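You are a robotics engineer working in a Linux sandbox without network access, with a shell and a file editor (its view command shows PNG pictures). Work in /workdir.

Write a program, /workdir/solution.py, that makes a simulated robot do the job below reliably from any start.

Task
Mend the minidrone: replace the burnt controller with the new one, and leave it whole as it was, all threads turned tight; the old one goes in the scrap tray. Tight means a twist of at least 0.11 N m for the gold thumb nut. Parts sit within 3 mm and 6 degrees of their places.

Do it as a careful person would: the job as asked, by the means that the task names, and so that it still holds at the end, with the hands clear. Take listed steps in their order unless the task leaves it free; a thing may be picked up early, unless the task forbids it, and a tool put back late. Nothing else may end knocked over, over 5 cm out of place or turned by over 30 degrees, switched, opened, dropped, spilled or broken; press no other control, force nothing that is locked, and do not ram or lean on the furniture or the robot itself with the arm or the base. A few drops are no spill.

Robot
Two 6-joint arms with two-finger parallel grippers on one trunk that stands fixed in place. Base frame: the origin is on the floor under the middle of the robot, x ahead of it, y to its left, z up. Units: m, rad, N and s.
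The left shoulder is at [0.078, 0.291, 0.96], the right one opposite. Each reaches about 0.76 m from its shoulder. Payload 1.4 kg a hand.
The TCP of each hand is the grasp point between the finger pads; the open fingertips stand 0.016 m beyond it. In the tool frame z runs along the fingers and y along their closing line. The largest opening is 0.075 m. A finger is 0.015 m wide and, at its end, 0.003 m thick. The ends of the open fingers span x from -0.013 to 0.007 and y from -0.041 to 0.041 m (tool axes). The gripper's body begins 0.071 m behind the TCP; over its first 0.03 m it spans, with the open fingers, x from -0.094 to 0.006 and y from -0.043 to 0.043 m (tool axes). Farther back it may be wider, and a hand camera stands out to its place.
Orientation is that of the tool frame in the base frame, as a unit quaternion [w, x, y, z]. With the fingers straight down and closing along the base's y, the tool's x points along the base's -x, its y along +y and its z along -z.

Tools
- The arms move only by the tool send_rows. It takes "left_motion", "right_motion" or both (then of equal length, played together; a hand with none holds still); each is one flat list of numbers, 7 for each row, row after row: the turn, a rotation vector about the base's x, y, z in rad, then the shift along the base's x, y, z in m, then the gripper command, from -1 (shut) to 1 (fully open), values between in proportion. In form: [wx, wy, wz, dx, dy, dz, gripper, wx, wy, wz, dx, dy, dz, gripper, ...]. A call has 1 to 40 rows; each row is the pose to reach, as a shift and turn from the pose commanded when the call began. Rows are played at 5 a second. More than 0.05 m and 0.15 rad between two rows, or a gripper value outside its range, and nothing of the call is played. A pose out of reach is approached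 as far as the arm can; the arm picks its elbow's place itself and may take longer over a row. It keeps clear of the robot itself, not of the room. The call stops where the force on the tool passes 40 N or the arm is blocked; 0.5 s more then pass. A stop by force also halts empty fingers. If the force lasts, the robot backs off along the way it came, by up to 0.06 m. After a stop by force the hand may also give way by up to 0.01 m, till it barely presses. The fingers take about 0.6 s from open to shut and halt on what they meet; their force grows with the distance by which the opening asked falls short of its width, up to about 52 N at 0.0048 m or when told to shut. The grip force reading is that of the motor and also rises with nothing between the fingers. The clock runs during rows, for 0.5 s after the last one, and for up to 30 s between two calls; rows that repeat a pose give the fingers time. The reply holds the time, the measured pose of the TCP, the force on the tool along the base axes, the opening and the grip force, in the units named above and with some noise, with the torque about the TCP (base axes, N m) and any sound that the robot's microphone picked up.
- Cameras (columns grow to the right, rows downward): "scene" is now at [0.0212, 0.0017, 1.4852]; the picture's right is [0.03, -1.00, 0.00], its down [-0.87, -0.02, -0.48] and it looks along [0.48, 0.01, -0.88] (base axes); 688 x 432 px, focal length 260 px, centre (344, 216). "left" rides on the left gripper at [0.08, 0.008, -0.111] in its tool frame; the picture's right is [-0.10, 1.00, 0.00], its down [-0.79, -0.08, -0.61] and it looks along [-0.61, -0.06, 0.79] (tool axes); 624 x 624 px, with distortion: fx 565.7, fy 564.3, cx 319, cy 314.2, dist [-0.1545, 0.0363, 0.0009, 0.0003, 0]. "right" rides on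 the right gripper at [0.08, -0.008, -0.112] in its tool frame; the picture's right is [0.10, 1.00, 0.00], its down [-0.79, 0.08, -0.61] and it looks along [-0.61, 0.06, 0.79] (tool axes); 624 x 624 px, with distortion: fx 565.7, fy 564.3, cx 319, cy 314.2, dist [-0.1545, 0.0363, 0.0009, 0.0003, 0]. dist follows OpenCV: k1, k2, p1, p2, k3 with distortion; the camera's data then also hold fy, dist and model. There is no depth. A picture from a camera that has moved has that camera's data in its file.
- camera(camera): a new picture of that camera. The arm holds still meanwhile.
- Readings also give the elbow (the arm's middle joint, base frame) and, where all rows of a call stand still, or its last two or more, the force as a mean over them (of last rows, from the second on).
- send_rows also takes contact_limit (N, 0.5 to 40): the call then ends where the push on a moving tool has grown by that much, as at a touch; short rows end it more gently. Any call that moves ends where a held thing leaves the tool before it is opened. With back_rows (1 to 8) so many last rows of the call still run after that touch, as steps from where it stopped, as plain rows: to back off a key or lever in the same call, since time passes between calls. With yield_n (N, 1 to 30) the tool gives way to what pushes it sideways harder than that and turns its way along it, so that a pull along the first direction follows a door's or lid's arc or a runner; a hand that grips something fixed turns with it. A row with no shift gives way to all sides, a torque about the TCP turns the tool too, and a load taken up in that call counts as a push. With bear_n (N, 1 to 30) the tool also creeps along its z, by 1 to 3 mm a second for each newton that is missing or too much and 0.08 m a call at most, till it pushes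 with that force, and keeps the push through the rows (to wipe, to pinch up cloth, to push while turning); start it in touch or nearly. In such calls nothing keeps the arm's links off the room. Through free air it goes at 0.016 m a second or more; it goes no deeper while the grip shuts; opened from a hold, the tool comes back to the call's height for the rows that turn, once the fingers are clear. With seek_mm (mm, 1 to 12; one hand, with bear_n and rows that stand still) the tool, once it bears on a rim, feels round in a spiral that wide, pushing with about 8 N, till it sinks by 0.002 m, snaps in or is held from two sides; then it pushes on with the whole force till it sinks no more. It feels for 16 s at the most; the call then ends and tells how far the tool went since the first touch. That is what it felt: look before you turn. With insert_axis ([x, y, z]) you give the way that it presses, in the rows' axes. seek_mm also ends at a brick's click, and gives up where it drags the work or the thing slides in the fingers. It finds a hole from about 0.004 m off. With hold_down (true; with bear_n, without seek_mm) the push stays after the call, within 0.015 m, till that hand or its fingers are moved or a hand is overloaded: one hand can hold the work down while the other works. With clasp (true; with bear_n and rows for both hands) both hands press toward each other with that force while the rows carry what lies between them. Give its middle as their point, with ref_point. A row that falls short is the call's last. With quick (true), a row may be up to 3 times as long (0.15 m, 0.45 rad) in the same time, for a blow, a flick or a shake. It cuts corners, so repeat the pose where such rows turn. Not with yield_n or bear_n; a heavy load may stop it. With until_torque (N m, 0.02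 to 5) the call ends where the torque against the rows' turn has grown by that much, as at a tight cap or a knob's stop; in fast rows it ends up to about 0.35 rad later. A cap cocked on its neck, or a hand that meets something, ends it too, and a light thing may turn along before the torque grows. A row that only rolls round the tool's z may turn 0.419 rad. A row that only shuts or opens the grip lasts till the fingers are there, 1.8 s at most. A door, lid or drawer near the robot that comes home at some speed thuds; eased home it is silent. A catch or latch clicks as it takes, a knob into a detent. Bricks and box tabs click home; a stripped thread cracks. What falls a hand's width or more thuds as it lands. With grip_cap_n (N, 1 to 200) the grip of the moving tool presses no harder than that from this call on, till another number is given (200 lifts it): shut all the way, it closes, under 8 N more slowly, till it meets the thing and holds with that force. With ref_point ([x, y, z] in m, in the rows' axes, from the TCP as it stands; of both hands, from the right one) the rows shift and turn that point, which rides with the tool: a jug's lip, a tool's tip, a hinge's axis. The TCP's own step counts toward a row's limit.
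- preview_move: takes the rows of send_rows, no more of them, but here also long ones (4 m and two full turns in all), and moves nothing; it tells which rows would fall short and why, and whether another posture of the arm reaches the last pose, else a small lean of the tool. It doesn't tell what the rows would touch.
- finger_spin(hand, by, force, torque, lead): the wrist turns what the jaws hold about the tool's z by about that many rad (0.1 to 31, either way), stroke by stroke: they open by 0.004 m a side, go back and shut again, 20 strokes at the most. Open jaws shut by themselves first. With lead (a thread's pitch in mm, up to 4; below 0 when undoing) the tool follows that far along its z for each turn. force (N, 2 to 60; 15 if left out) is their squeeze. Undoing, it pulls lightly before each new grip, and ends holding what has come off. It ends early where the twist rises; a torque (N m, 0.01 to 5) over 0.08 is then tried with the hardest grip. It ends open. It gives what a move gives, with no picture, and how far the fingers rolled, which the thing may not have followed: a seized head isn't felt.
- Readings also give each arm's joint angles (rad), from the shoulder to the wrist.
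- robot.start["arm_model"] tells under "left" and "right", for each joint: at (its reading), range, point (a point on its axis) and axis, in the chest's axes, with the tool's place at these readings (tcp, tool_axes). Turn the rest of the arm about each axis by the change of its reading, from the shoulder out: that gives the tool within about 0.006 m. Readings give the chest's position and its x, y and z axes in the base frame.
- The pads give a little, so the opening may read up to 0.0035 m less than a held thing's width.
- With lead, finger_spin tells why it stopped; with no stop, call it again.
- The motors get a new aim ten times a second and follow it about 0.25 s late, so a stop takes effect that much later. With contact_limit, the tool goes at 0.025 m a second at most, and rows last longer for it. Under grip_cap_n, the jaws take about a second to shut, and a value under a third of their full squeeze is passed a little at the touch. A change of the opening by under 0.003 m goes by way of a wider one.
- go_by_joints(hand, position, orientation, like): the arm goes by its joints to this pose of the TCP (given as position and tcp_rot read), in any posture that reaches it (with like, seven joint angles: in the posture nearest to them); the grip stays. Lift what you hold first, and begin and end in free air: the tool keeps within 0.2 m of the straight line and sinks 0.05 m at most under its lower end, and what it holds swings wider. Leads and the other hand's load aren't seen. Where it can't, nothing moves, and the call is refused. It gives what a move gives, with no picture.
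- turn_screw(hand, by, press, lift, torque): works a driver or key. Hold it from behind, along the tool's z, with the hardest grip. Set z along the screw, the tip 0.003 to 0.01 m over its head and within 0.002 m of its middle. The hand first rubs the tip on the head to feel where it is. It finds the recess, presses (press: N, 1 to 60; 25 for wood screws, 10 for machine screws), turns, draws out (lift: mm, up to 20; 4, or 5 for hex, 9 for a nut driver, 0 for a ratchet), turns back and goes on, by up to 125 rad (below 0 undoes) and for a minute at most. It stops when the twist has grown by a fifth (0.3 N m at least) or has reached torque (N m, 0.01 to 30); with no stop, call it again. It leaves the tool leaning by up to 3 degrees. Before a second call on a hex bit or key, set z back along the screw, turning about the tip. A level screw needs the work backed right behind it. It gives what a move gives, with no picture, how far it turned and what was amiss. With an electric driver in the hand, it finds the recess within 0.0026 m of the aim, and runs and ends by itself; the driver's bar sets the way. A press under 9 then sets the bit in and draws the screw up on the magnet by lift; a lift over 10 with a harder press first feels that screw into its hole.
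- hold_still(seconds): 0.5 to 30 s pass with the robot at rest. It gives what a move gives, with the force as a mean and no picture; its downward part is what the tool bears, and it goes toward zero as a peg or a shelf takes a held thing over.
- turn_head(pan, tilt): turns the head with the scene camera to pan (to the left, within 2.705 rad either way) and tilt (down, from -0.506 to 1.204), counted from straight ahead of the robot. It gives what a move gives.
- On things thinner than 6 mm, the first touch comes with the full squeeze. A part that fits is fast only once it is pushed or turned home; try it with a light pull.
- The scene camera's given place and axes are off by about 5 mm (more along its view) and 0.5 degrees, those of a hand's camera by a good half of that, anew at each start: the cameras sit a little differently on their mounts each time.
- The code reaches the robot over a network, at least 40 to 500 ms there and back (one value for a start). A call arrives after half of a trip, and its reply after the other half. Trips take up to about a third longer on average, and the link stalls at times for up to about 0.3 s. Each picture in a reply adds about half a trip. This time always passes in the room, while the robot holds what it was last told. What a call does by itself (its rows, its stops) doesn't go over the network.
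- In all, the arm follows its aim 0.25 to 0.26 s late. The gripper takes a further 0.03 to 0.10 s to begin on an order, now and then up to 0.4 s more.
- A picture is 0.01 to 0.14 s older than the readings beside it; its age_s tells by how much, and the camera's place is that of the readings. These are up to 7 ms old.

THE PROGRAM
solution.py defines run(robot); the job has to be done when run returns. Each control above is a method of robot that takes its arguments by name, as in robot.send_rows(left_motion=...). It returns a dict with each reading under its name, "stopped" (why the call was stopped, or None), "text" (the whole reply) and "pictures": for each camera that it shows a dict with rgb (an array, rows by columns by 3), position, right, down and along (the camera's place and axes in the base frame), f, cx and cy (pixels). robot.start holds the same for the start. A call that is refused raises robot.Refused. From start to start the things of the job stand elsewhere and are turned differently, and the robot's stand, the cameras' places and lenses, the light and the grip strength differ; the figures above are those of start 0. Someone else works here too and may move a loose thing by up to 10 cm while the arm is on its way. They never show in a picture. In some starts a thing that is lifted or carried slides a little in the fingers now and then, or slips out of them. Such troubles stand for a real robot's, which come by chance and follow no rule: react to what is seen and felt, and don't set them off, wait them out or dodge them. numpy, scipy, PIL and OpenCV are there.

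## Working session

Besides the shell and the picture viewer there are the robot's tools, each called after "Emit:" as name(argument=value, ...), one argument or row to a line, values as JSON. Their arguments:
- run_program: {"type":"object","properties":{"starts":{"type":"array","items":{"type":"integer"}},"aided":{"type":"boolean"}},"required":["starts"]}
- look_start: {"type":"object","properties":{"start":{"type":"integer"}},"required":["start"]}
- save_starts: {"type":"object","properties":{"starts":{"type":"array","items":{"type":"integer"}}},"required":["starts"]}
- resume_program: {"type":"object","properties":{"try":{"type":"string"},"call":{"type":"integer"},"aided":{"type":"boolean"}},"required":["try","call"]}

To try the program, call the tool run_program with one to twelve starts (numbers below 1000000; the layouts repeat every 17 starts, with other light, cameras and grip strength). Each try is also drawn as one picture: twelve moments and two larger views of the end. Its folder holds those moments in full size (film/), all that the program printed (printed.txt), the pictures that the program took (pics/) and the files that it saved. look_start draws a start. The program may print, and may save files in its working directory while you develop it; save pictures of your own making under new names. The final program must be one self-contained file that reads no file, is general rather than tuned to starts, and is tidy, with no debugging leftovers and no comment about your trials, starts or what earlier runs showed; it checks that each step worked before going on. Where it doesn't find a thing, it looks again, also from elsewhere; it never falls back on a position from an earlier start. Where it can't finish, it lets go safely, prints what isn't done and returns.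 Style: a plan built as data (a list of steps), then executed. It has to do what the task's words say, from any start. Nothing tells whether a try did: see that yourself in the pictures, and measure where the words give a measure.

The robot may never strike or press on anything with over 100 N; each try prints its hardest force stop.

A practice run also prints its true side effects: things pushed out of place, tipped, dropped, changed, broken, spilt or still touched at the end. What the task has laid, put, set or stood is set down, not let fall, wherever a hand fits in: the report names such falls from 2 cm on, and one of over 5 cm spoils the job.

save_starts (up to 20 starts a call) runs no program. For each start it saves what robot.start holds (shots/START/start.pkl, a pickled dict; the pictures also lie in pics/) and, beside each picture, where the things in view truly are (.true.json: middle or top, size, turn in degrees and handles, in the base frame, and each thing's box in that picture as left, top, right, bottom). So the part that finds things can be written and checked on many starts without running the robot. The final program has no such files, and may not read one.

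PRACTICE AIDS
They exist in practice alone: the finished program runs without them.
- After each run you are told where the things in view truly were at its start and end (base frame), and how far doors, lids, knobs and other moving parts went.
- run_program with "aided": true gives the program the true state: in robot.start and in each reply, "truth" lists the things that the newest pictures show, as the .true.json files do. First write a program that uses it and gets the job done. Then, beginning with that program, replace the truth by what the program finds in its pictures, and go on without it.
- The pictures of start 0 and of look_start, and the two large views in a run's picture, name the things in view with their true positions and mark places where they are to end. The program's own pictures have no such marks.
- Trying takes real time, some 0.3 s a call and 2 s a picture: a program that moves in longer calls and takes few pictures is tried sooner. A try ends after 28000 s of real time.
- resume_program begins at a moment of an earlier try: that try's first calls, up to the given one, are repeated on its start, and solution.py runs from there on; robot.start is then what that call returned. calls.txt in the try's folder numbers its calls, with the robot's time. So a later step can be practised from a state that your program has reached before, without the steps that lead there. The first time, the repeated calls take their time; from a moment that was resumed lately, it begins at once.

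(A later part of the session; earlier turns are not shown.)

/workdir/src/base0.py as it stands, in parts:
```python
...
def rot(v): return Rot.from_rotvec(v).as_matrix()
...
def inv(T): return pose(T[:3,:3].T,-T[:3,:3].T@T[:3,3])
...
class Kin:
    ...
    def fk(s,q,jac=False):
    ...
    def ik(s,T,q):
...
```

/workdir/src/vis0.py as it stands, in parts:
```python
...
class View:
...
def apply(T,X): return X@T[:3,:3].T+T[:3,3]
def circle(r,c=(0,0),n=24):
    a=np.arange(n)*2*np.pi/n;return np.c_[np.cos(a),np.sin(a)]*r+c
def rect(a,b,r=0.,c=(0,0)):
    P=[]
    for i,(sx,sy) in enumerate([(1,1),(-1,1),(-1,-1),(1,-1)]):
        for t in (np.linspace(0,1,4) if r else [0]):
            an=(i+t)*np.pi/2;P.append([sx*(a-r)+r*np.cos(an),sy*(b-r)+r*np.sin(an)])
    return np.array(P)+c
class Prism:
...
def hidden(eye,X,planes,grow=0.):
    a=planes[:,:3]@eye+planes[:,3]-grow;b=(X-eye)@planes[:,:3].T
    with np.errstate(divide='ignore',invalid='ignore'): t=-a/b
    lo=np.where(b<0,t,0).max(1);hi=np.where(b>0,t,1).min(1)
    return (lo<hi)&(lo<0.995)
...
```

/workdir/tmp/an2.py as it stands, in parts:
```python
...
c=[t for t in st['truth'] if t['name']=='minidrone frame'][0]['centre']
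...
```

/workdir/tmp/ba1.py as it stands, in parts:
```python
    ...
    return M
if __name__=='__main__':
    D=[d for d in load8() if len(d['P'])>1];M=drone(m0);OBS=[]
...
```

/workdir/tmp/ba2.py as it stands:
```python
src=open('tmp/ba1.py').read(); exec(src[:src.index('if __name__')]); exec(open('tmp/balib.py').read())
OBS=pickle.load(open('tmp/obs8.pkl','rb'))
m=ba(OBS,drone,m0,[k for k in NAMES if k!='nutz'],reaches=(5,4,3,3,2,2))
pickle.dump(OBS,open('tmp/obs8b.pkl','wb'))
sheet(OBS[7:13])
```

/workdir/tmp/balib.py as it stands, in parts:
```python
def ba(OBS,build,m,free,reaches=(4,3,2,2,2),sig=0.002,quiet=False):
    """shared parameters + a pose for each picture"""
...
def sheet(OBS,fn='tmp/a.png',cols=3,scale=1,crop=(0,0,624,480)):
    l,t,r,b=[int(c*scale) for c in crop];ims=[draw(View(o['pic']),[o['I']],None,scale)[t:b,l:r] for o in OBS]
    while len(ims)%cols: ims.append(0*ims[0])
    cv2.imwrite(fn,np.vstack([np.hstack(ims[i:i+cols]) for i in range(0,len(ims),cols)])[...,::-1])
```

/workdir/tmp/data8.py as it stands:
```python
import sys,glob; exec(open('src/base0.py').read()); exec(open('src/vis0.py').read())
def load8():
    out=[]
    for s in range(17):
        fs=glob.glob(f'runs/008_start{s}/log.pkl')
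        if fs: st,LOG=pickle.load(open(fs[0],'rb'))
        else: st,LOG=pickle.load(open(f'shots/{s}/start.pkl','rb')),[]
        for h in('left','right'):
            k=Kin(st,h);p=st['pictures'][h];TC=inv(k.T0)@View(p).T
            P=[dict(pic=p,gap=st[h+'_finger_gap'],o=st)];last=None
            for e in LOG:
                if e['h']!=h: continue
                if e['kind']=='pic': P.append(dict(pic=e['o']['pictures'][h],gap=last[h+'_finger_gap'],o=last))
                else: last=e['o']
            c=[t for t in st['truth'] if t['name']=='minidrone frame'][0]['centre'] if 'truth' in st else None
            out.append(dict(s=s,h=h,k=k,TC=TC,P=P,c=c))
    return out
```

View /workdir/tmp/a.png

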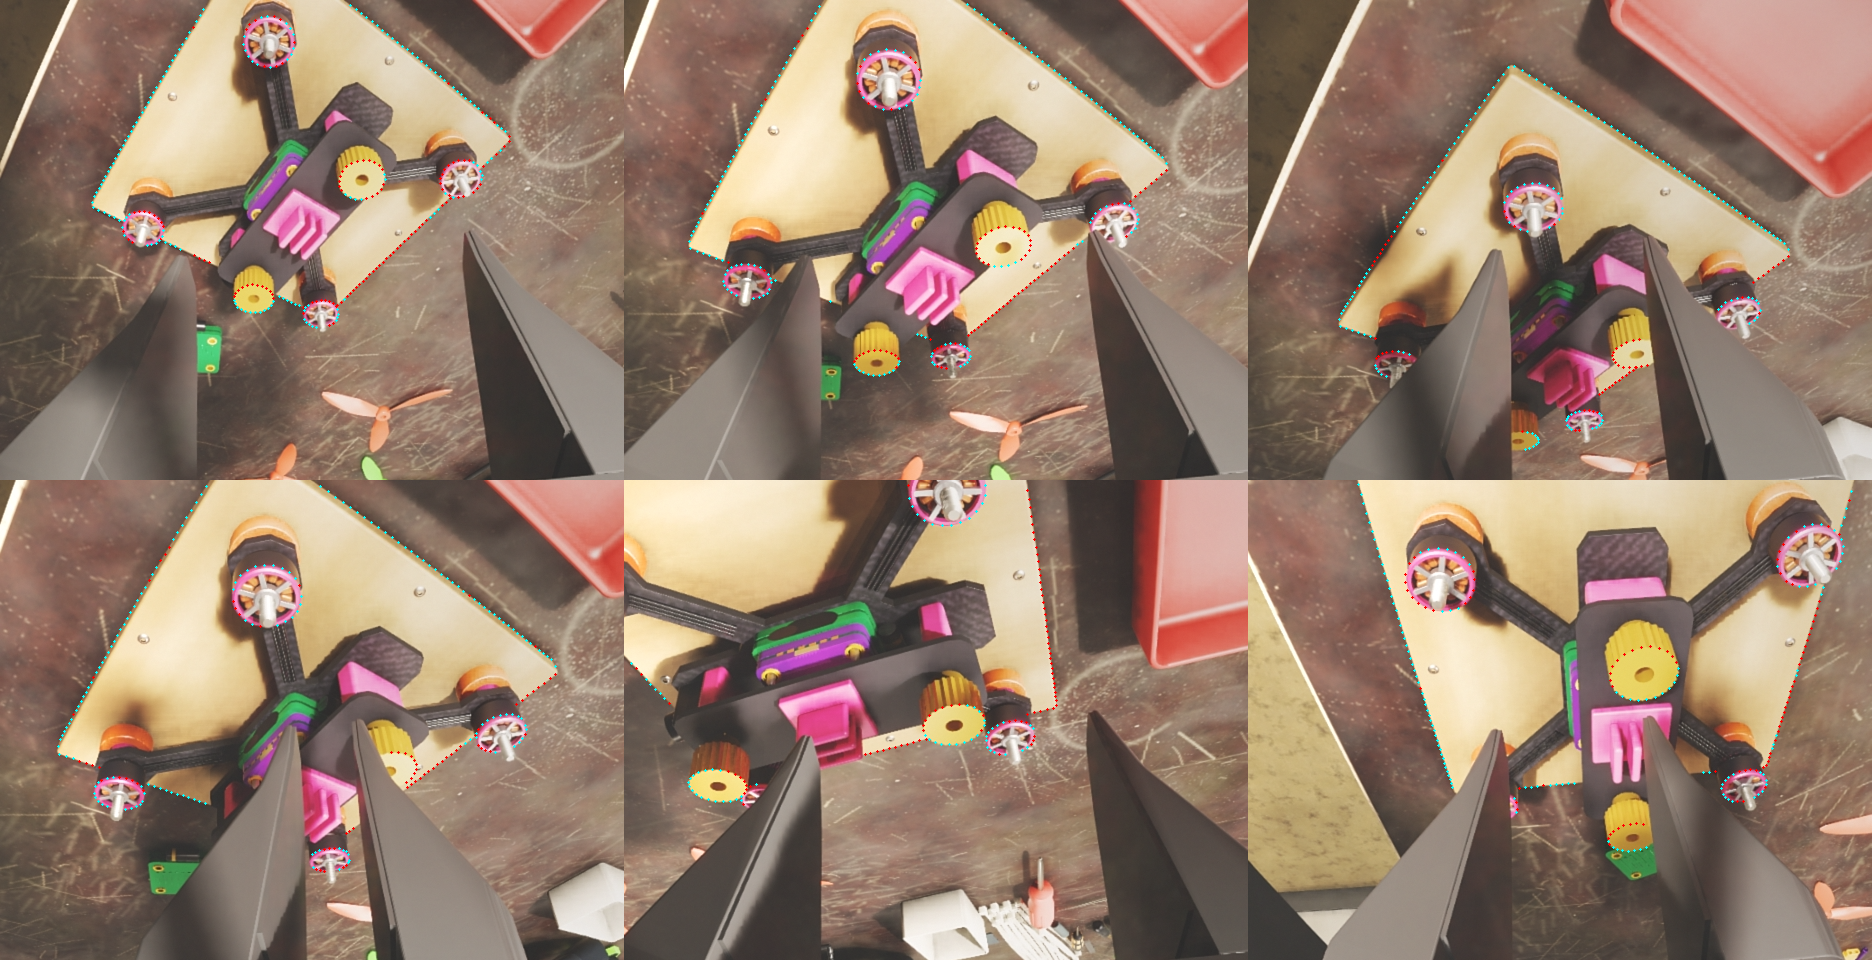

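```bash
cd /workdir; cat >> tmp/balib.py <<'E'
def ortho(OBS,z,half=(0.09,0.09),res=0.00025,c=(0,0),grid=0.01,key='C'):
    xs=np.arange(half[0],-half[0],-res)+c[0];ys=np.arange(half[1],-half[1],-res)+c[1]
    X=np.stack([*np.meshgrid(xs,ys,indexing='ij'),np.full((len(xs),len(ys)),z)],-1);S=[]
    for o in OBS:
        v=View(o['pic']);Xc=apply(o[key],X);uv=v.px(Xc).astype(np.float32)
        m=np.full((v.h,v.w),1,np.uint8)
        if o.get('ex'):
            g=np.stack(np.meshgrid(np.arange(2,624,4),np.arange(2,624,4)),-1).reshape(-1,2);r=v.ray(g)*0.3;hid=np.zeros(len(r),bool)
            for pl in o['ex']: hid|=hidden(np.zeros(3),r,pl)
            m=cv2.resize((~hid).reshape(156,156).astype(np.uint8),(624,624),interpolation=cv2.INTER_NEAREST)
        im=cv2.remap(v.rgb,uv[...,0],uv[...,1],cv2.INTER_CUBIC);ok=cv2.remap(m,uv[...,0],uv[...,1],cv2.INTER_NEAREST)>0
        S.append((im*ok[...,None],ok))
    im=sum(s[0] for s in S)/np.maximum(1,sum(s[1].astype(int) for s in S))[...,None]
    im=np.ascontiguousarray(np.clip(im,0,255).astype(np.uint8))
    for gx in np.arange(-.1,.1001,grid):
        for gy in np.arange(-.1,.1001,grid):
            cv2.circle(im,(int(round((ys[0]-gy)/res)),int(round((xs[0]-gx)/res))),1 if abs(gx)+abs(gy)>1e-6 else 3,(0,255,255),-1)
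    cv2.putText(im,'z=%.4f'%z,(5,15),0,.5,(255,255,0));return im
E
cat > tmp/o1.py <<'E'
src=open('tmp/ba1.py').read(); exec(src[:src.index('if __name__')]); exec(open('tmp/balib.py').read())
OBS=[o for o in pickle.load(open('tmp/obs8b.pkl','rb')) if o['good']>.48 and o['j'] in(0,1,4,5)];print(len(OBS))
ims=[ortho(OBS,z,res=.0003) for z in (0.788,0.797,0.800,0.803,0.806,0.834)]
cv2.imwrite('tmp/a.png',np.vstack([np.hstack(ims[:3]),np.hstack(ims[3:])])[...,::-1])
E
time python3 tmp/o1.py
```

```text
39
real	0m13.542s
user	0m25.878s
sys	0m0.722s
```

View /workdir/tmp/a.png

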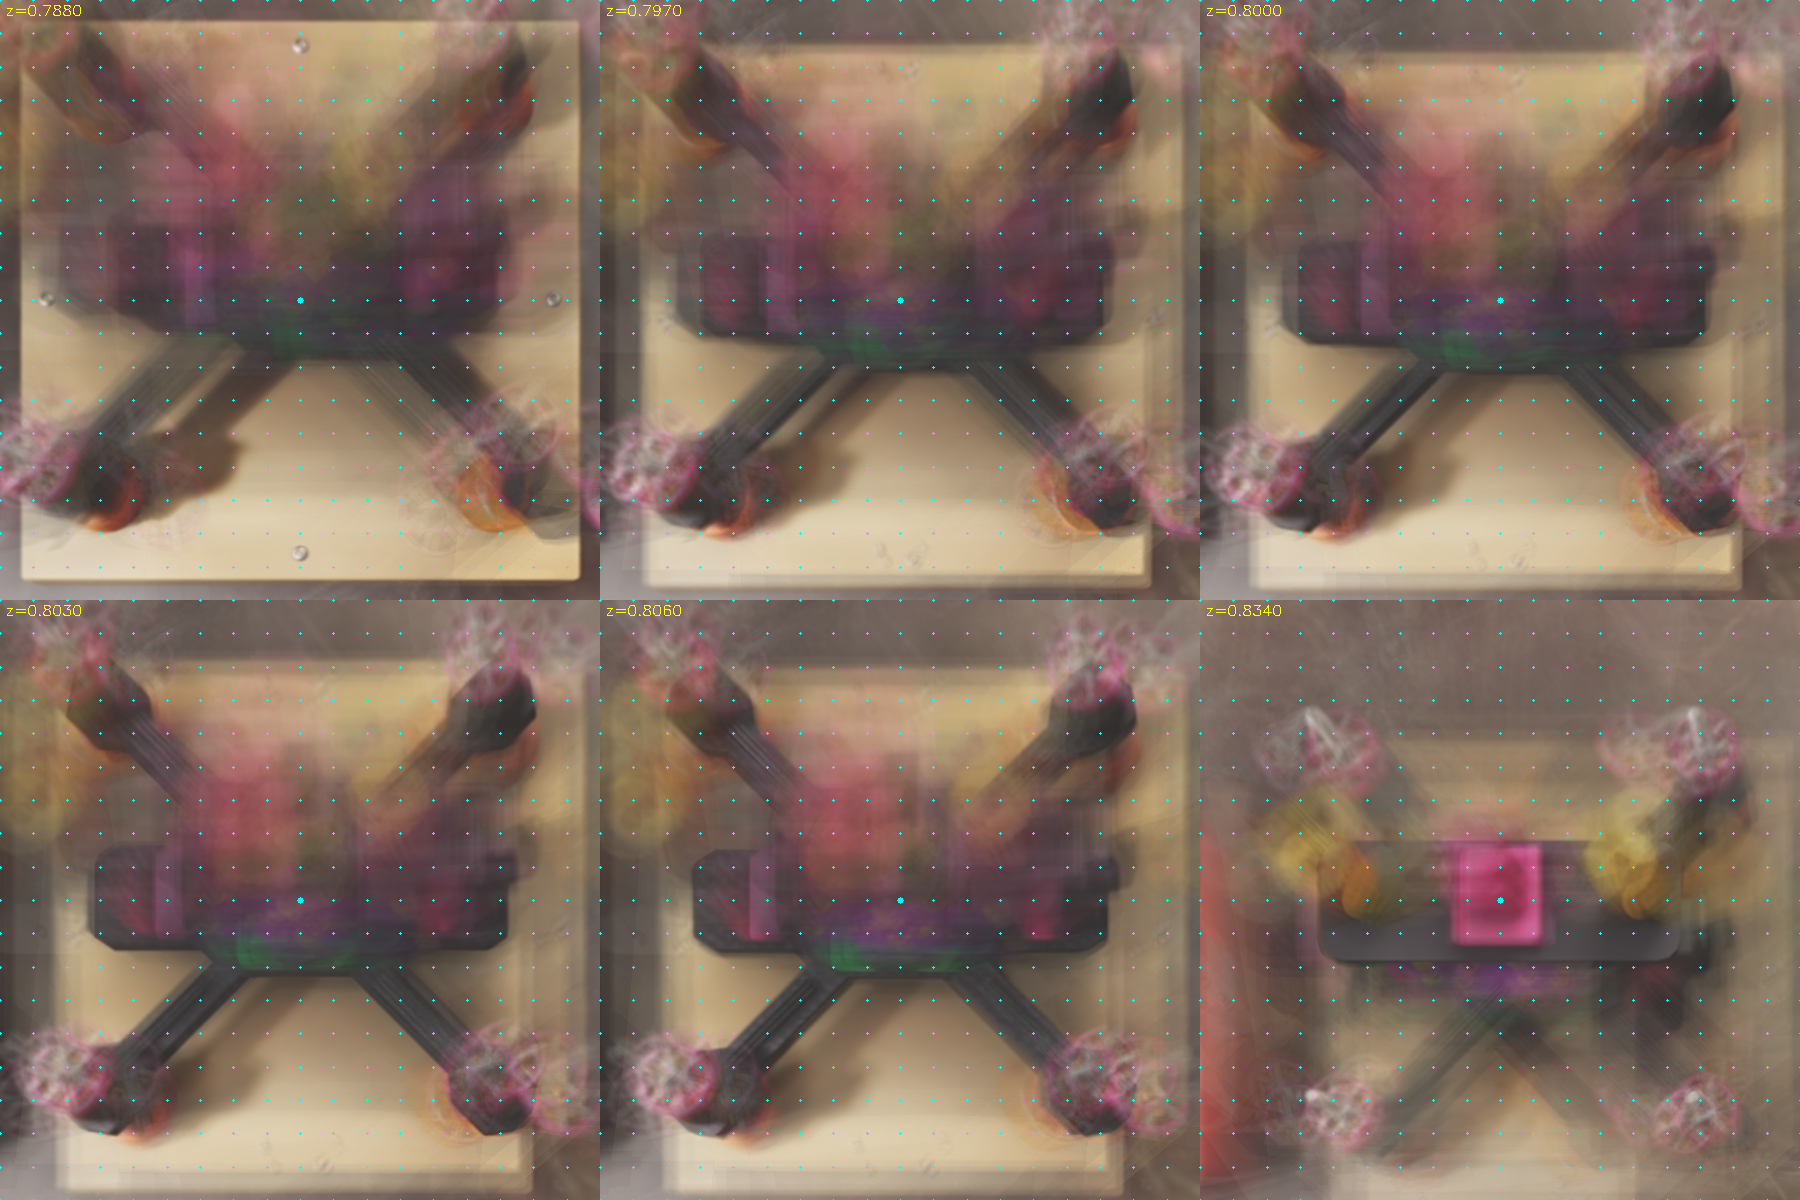

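```bash
cd /workdir; cat > tmp/ba3.py <<'E'
src=open('tmp/ba1.py').read(); exec(src[:src.index('if __name__')]); exec(open('tmp/balib.py').read())
CH['wood']=(.6,.4,-.5)
m0=dict(wood=0.08384, woodz=0.78811, woodz0=0.78079, ringr=0.01051, ringz0=0.81843, ringz1=0.82046, mx=0.05802, nutr=0.00988,nutz=.853,nutz0=.841,armw=.005,fz0=.802,fz1=.806,tailw=.015,taill=.062,midw=.0225,
 postx=.011,posty=.004,postz=.832,canx=.018,cany=.054,canz=.834,basex=.013,basey=.013,basez=.836,holer=.0025,footr=.0115,footz0=.789)
def drone(m):
    M=[Prism('wood',rect(m['wood'],m['wood']),m['woodz0'],m['woodz'],'wood',step=0.0033)]
    for sx in (-1,1):
        for sy in (-1,1):
            c=np.array([sx,sy])*m['mx'];R=rot([0,0,np.arctan2(sy,sx)])[:2,:2]
            M+=[Prism('ring',circle(m['ringr'],c),m['ringz0'],m['ringz1'],'pink',step=.004),Prism('motor',circle(0.0102,c),0.80,m['ringz0']-0.0005),Prism('foot',circle(0.0125,c),0.789,0.806),Prism('shaft',circle(.0025,c,8),.82,.832),
                Prism('arm',rect(.03,m['armw'],c=(.05,0))@R.T,m['fz0'],m['fz1'],'light',-1,step=.0033)]
    M+=[Prism('tail',rect(m['tailw'],m['taill'],.005),m['fz0'],m['fz1'],'light',-1,step=.0033),Prism('mid',rect(m['midw'],.0235),m['fz0'],m['fz1'],'light',-1,step=.0033),Prism('cam',rect(.011,.011,c=(0,-.058)),.806,.828),Prism('stack',rect(.0215,.0215),.807,.825)]
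    M+=[Prism('post',rect(m['postx'],m['posty'],.001,c=(0,y)),.806,m['postz'],'pink',step=.0033) for y in(-.042,.042)]
    M+=[Prism('canopy',rect(m['canx'],m['cany'],.006),.832,m['canz'],'light',-1,step=.0033),Prism('base',rect(m['basex'],m['basey']),.834,m['basez'],'pink',step=.0033),Prism('fins',rect(.008,.008),.836,.852)]
    M+=[Prism('nut',circle(m['nutr'],(0,y)),m['nutz0'],m['nutz'],'gold',step=.0033) for y in(-0.042,0.042)]
    M+=[Prism('hole',circle(m['holer'],(0,y),12),m['nutz']+1e-4,m['nutz']+1e-4,'light',-1,step=.0033) for y in(-0.042,0.042)]
    return M
if __name__=='__main__':
    OBS=pickle.load(open('tmp/obs8b.pkl','rb'))
    m=ba(OBS,drone,m0,[k for k in m0 if k not in('nutz','footr','footz0')],reaches=(5,4,3,2,2))
    pickle.dump((m,OBS),open('tmp/obs8c.pkl','wb'))
    sheet(OBS[7:13])
E
time python3 tmp/ba3.py
```

```text
good [0.2  0.3  0.45 0.51] {'wood': 0.7, 'ring': 0.53, 'arm': 0.42, 'tail': 0.33, 'mid': 0.13, 'post': 0.14, 'canopy': 0.28, 'base': 0.39, 'nut': 0.56, 'hole': 0.73}
wood=0.08366, woodz=0.78820, woodz0=0.78083, ringr=0.01052, ringz0=0.81845, ringz1=0.82046, mx=0.05805, nutr=0.00992, nutz0=0.84135, armw=0.00542, fz0=0.80266, fz1=0.80647, tailw=0.01498, taill=0.06174, midw=0.02304, postx=0.01149, posty=0.00372, postz=0.83200(2.00), canx=0.01821, cany=0.05402, canz=0.83382, basex=0.01334, basey=0.01255, basez=0.83787, holer=0.00277
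real	0m40.910s
user	0m40.225s
sys	0m0.843s
```

View /workdir/tmp/a.png

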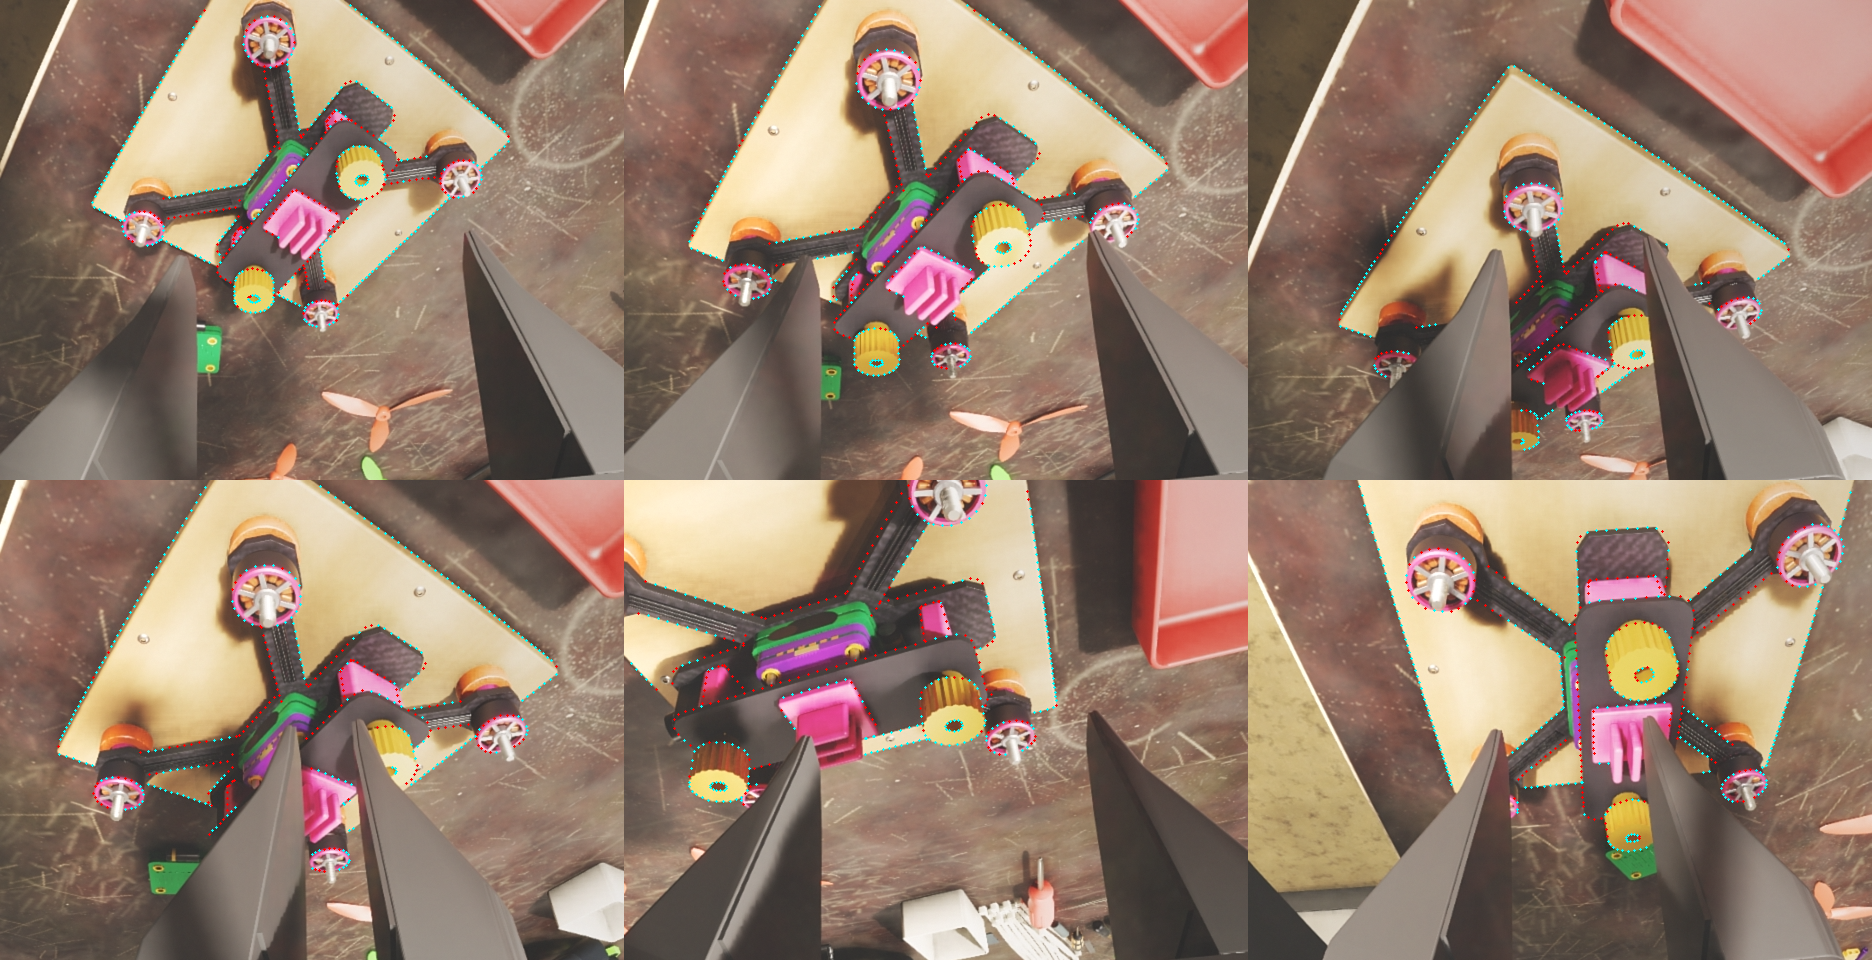

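```bash
cd /workdir; cat > tmp/dl.py <<'E'
src=open('tmp/ba3.py').read(); exec(src[:src.index('if __name__==')].replace("exec(src[:src.index('if __name__')])","exec(src[:src.index('if __name'+'__')])"))
m,OBS=pickle.load(open('tmp/obs8c.pkl','rb'))
K={(s,h):Kin(pickle.load(open(f'shots/{s}/start.pkl','rb')),h) for s in range(17) for h in('left','right')}
last=None;R={}
for o in OBS:
    k=K[o['s'],o['h']];T=o['W']@inv(o['C'])@inv(o['TC']);qt=k.ik(T,o['q']);dl=qt-o['q']
    R.setdefault((o['s'],o['h']),[]).append((dl,T,o['q'],o['good'],o['I']['cov']))
for key,L in R.items():
    k=K[key];dm=np.median([l[0] for l in L],0)
    e=np.array([k.fk(l[2]+dm)[:3,3]-l[1][:3,3] for l in L])*1000
    print(key,(dm*1000).round(0),'sd',(np.std([l[0] for l in L],0)*1000).round(0),'tcp err',np.linalg.norm(e,axis=1).round(1))
for l in R[1,'right']: print((l[0]*1000).round(1),l[2].round(2),(np.sqrt(np.diag(l[4]))*1000).round(2))
E
python3 tmp/dl.py
```

```text
(0, 'left') [-10.   5.   3.  -0. -23. -57.] sd [3. 3. 3. 2. 2. 2.] tcp err [1.  0.3 0.6 0.9 1.5 3.5 0.9]
(1, 'left') [  8.  52. -42.  59.  70. -37.] sd [5. 2. 5. 5. 4. 5.] tcp err [2.4 0.6 1.2 1.2 3.6 3.6 2.9]
(1, 'right') [-39.  38. -46.  84. -15.  14.] sd [19. 10.  8.  8. 30. 23.] tcp err [0.6 2.4 5.  2.9 2.3 2.1 6.2]
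(2, 'right') [ -3. -62.  82. -68. -34.  84.] sd [ 1.  4.  9. 13.  1.  3.] tcp err [2.6 1.  2.7 0.4 2.5 2.8 4.7]
(3, 'right') [-14.  12.  -9.  23. -16. -25.] sd [2. 1. 3. 4. 2. 3.] tcp err [1.8 0.6 0.4 0.7 1.4 1.2 1. ]
(5, 'left') [ 15. -20.  30. -28.  31.  38.] sd [2. 4. 7. 4. 3. 2.] tcp err [1.3 0.9 0.8 0.2 0.7 1.7 1.3]
(5, 'right') [ 2.  2.  4.  4. 11. -4.] sd [1. 7. 8. 3. 1. 1.] tcp err [0.9 1.6 5.  0.5 0.7 1.1 0.3]
(7, 'left') [ 11. -24.  33. -34.  -0. -18.] sd [3. 2. 5. 4. 3. 2.] tcp err [0.4 0.1 1.1 0.6 1.4 1.1 1.9]
(7, 'right') [-13.  32. -37.  57.  12. -54.] sd [ 7. 13. 14.  5.  7.  7.] tcp err [1.5 0.9 4.7 2.7 2.2 1.8 8.1]
(9, 'right') [  46.  -73.   82. -105.   32.   13.] sd [ 4.  6. 12. 16.  4.  4.] tcp err [2.1 0.7 3.4 0.6 1.8 2.8 6.8]
(10, 'right') [-26.  46. -53.  85. -20. -33.] sd [ 3.  6.  7. 18.  3.  5.] tcp err [2.6 1.8 1.8 1.5 2.  3.  8.9]
(11, 'left') [  3.  -8.  18. -16.  -3. -39.] sd [2. 4. 5. 2. 3. 1.] tcp err [1.6 0.8 0.3 0.2 0.7 1.1 0.8]
(11, 'right') [  2. -26.  40. -20.  -7.  56.] sd [4. 3. 4. 6. 6. 9.] tcp err [1.5 1.2 2.4 1.  1.8 1.8 3.1]
(12, 'left') [-7.  3.  5.  8. 11.  3.] sd [3. 2. 1. 2. 3. 2.] tcp err [0.5 0.6 0.7 0.2 1.3 1.4 1. ]
(12, 'right') [ 24. -10.  14. -26.  39. -15.] sd [3. 2. 4. 5. 3. 2.] tcp err [0.4 0.4 0.7 1.2 1.2 0.5 2.2]
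(13, 'right') [ 12. -33.  28. -25.   0.   4.] sd [ 3.  3.  6. 11.  2.  4.] tcp err [1.1 0.4 2.4 0.6 1.2 1.4 4.6]
(14, 'left') [-10. -16.  30. -17. -19.  28.] sd [2. 4. 8. 5. 3. 1.] tcp err [1.4 0.1 1.4 0.9 1.6 1.1 2.2]
[-36.3  41.7 -51.   88.3 -10.8  19.3] [0.67 0.28 1.54 1.12 1.56 0.02] [0.06 0.06 0.19 1.32 1.27 0.87]
[-39.6  38.  -40.   83.5 -16.7  16.3] [0.67 0.22 1.84 0.77 1.57 0.01] [0.06 0.05 0.16 1.3  1.29 0.86]
[-44.2  24.9 -25.8  79.5 -20.2   8.9] [0.68 0.08 2.07 0.67 1.57 0.02] [0.08 0.07 0.22 1.81 1.82 1.12]
[-40.5  34.7 -46.   95.9 -17.6  14. ] [0.67 0.2  1.96 0.65 1.57 0.01] [0.07 0.07 0.2  2.03 1.54 1.13]
[-33.   43.3 -49.3  90.2 -11.6  14.3] [ 0.66  0.3   1.82  0.73  1.36 -0.68] [0.06 0.05 0.18 1.02 1.03 0.75]
[-39.5  37.7 -38.6  67.5 -15.2  11.4] [0.7  0.31 1.82 0.74 1.78 0.68] [0.05 0.05 0.15 1.3  1.15 0.71]
[ 15.8  60.  -48.3  80.6  70.   80. ] [ 0.68 -0.    2.24  0.58  1.59  0.02] [0.23 0.17 0.35 3.57 3.91 2.22]
```

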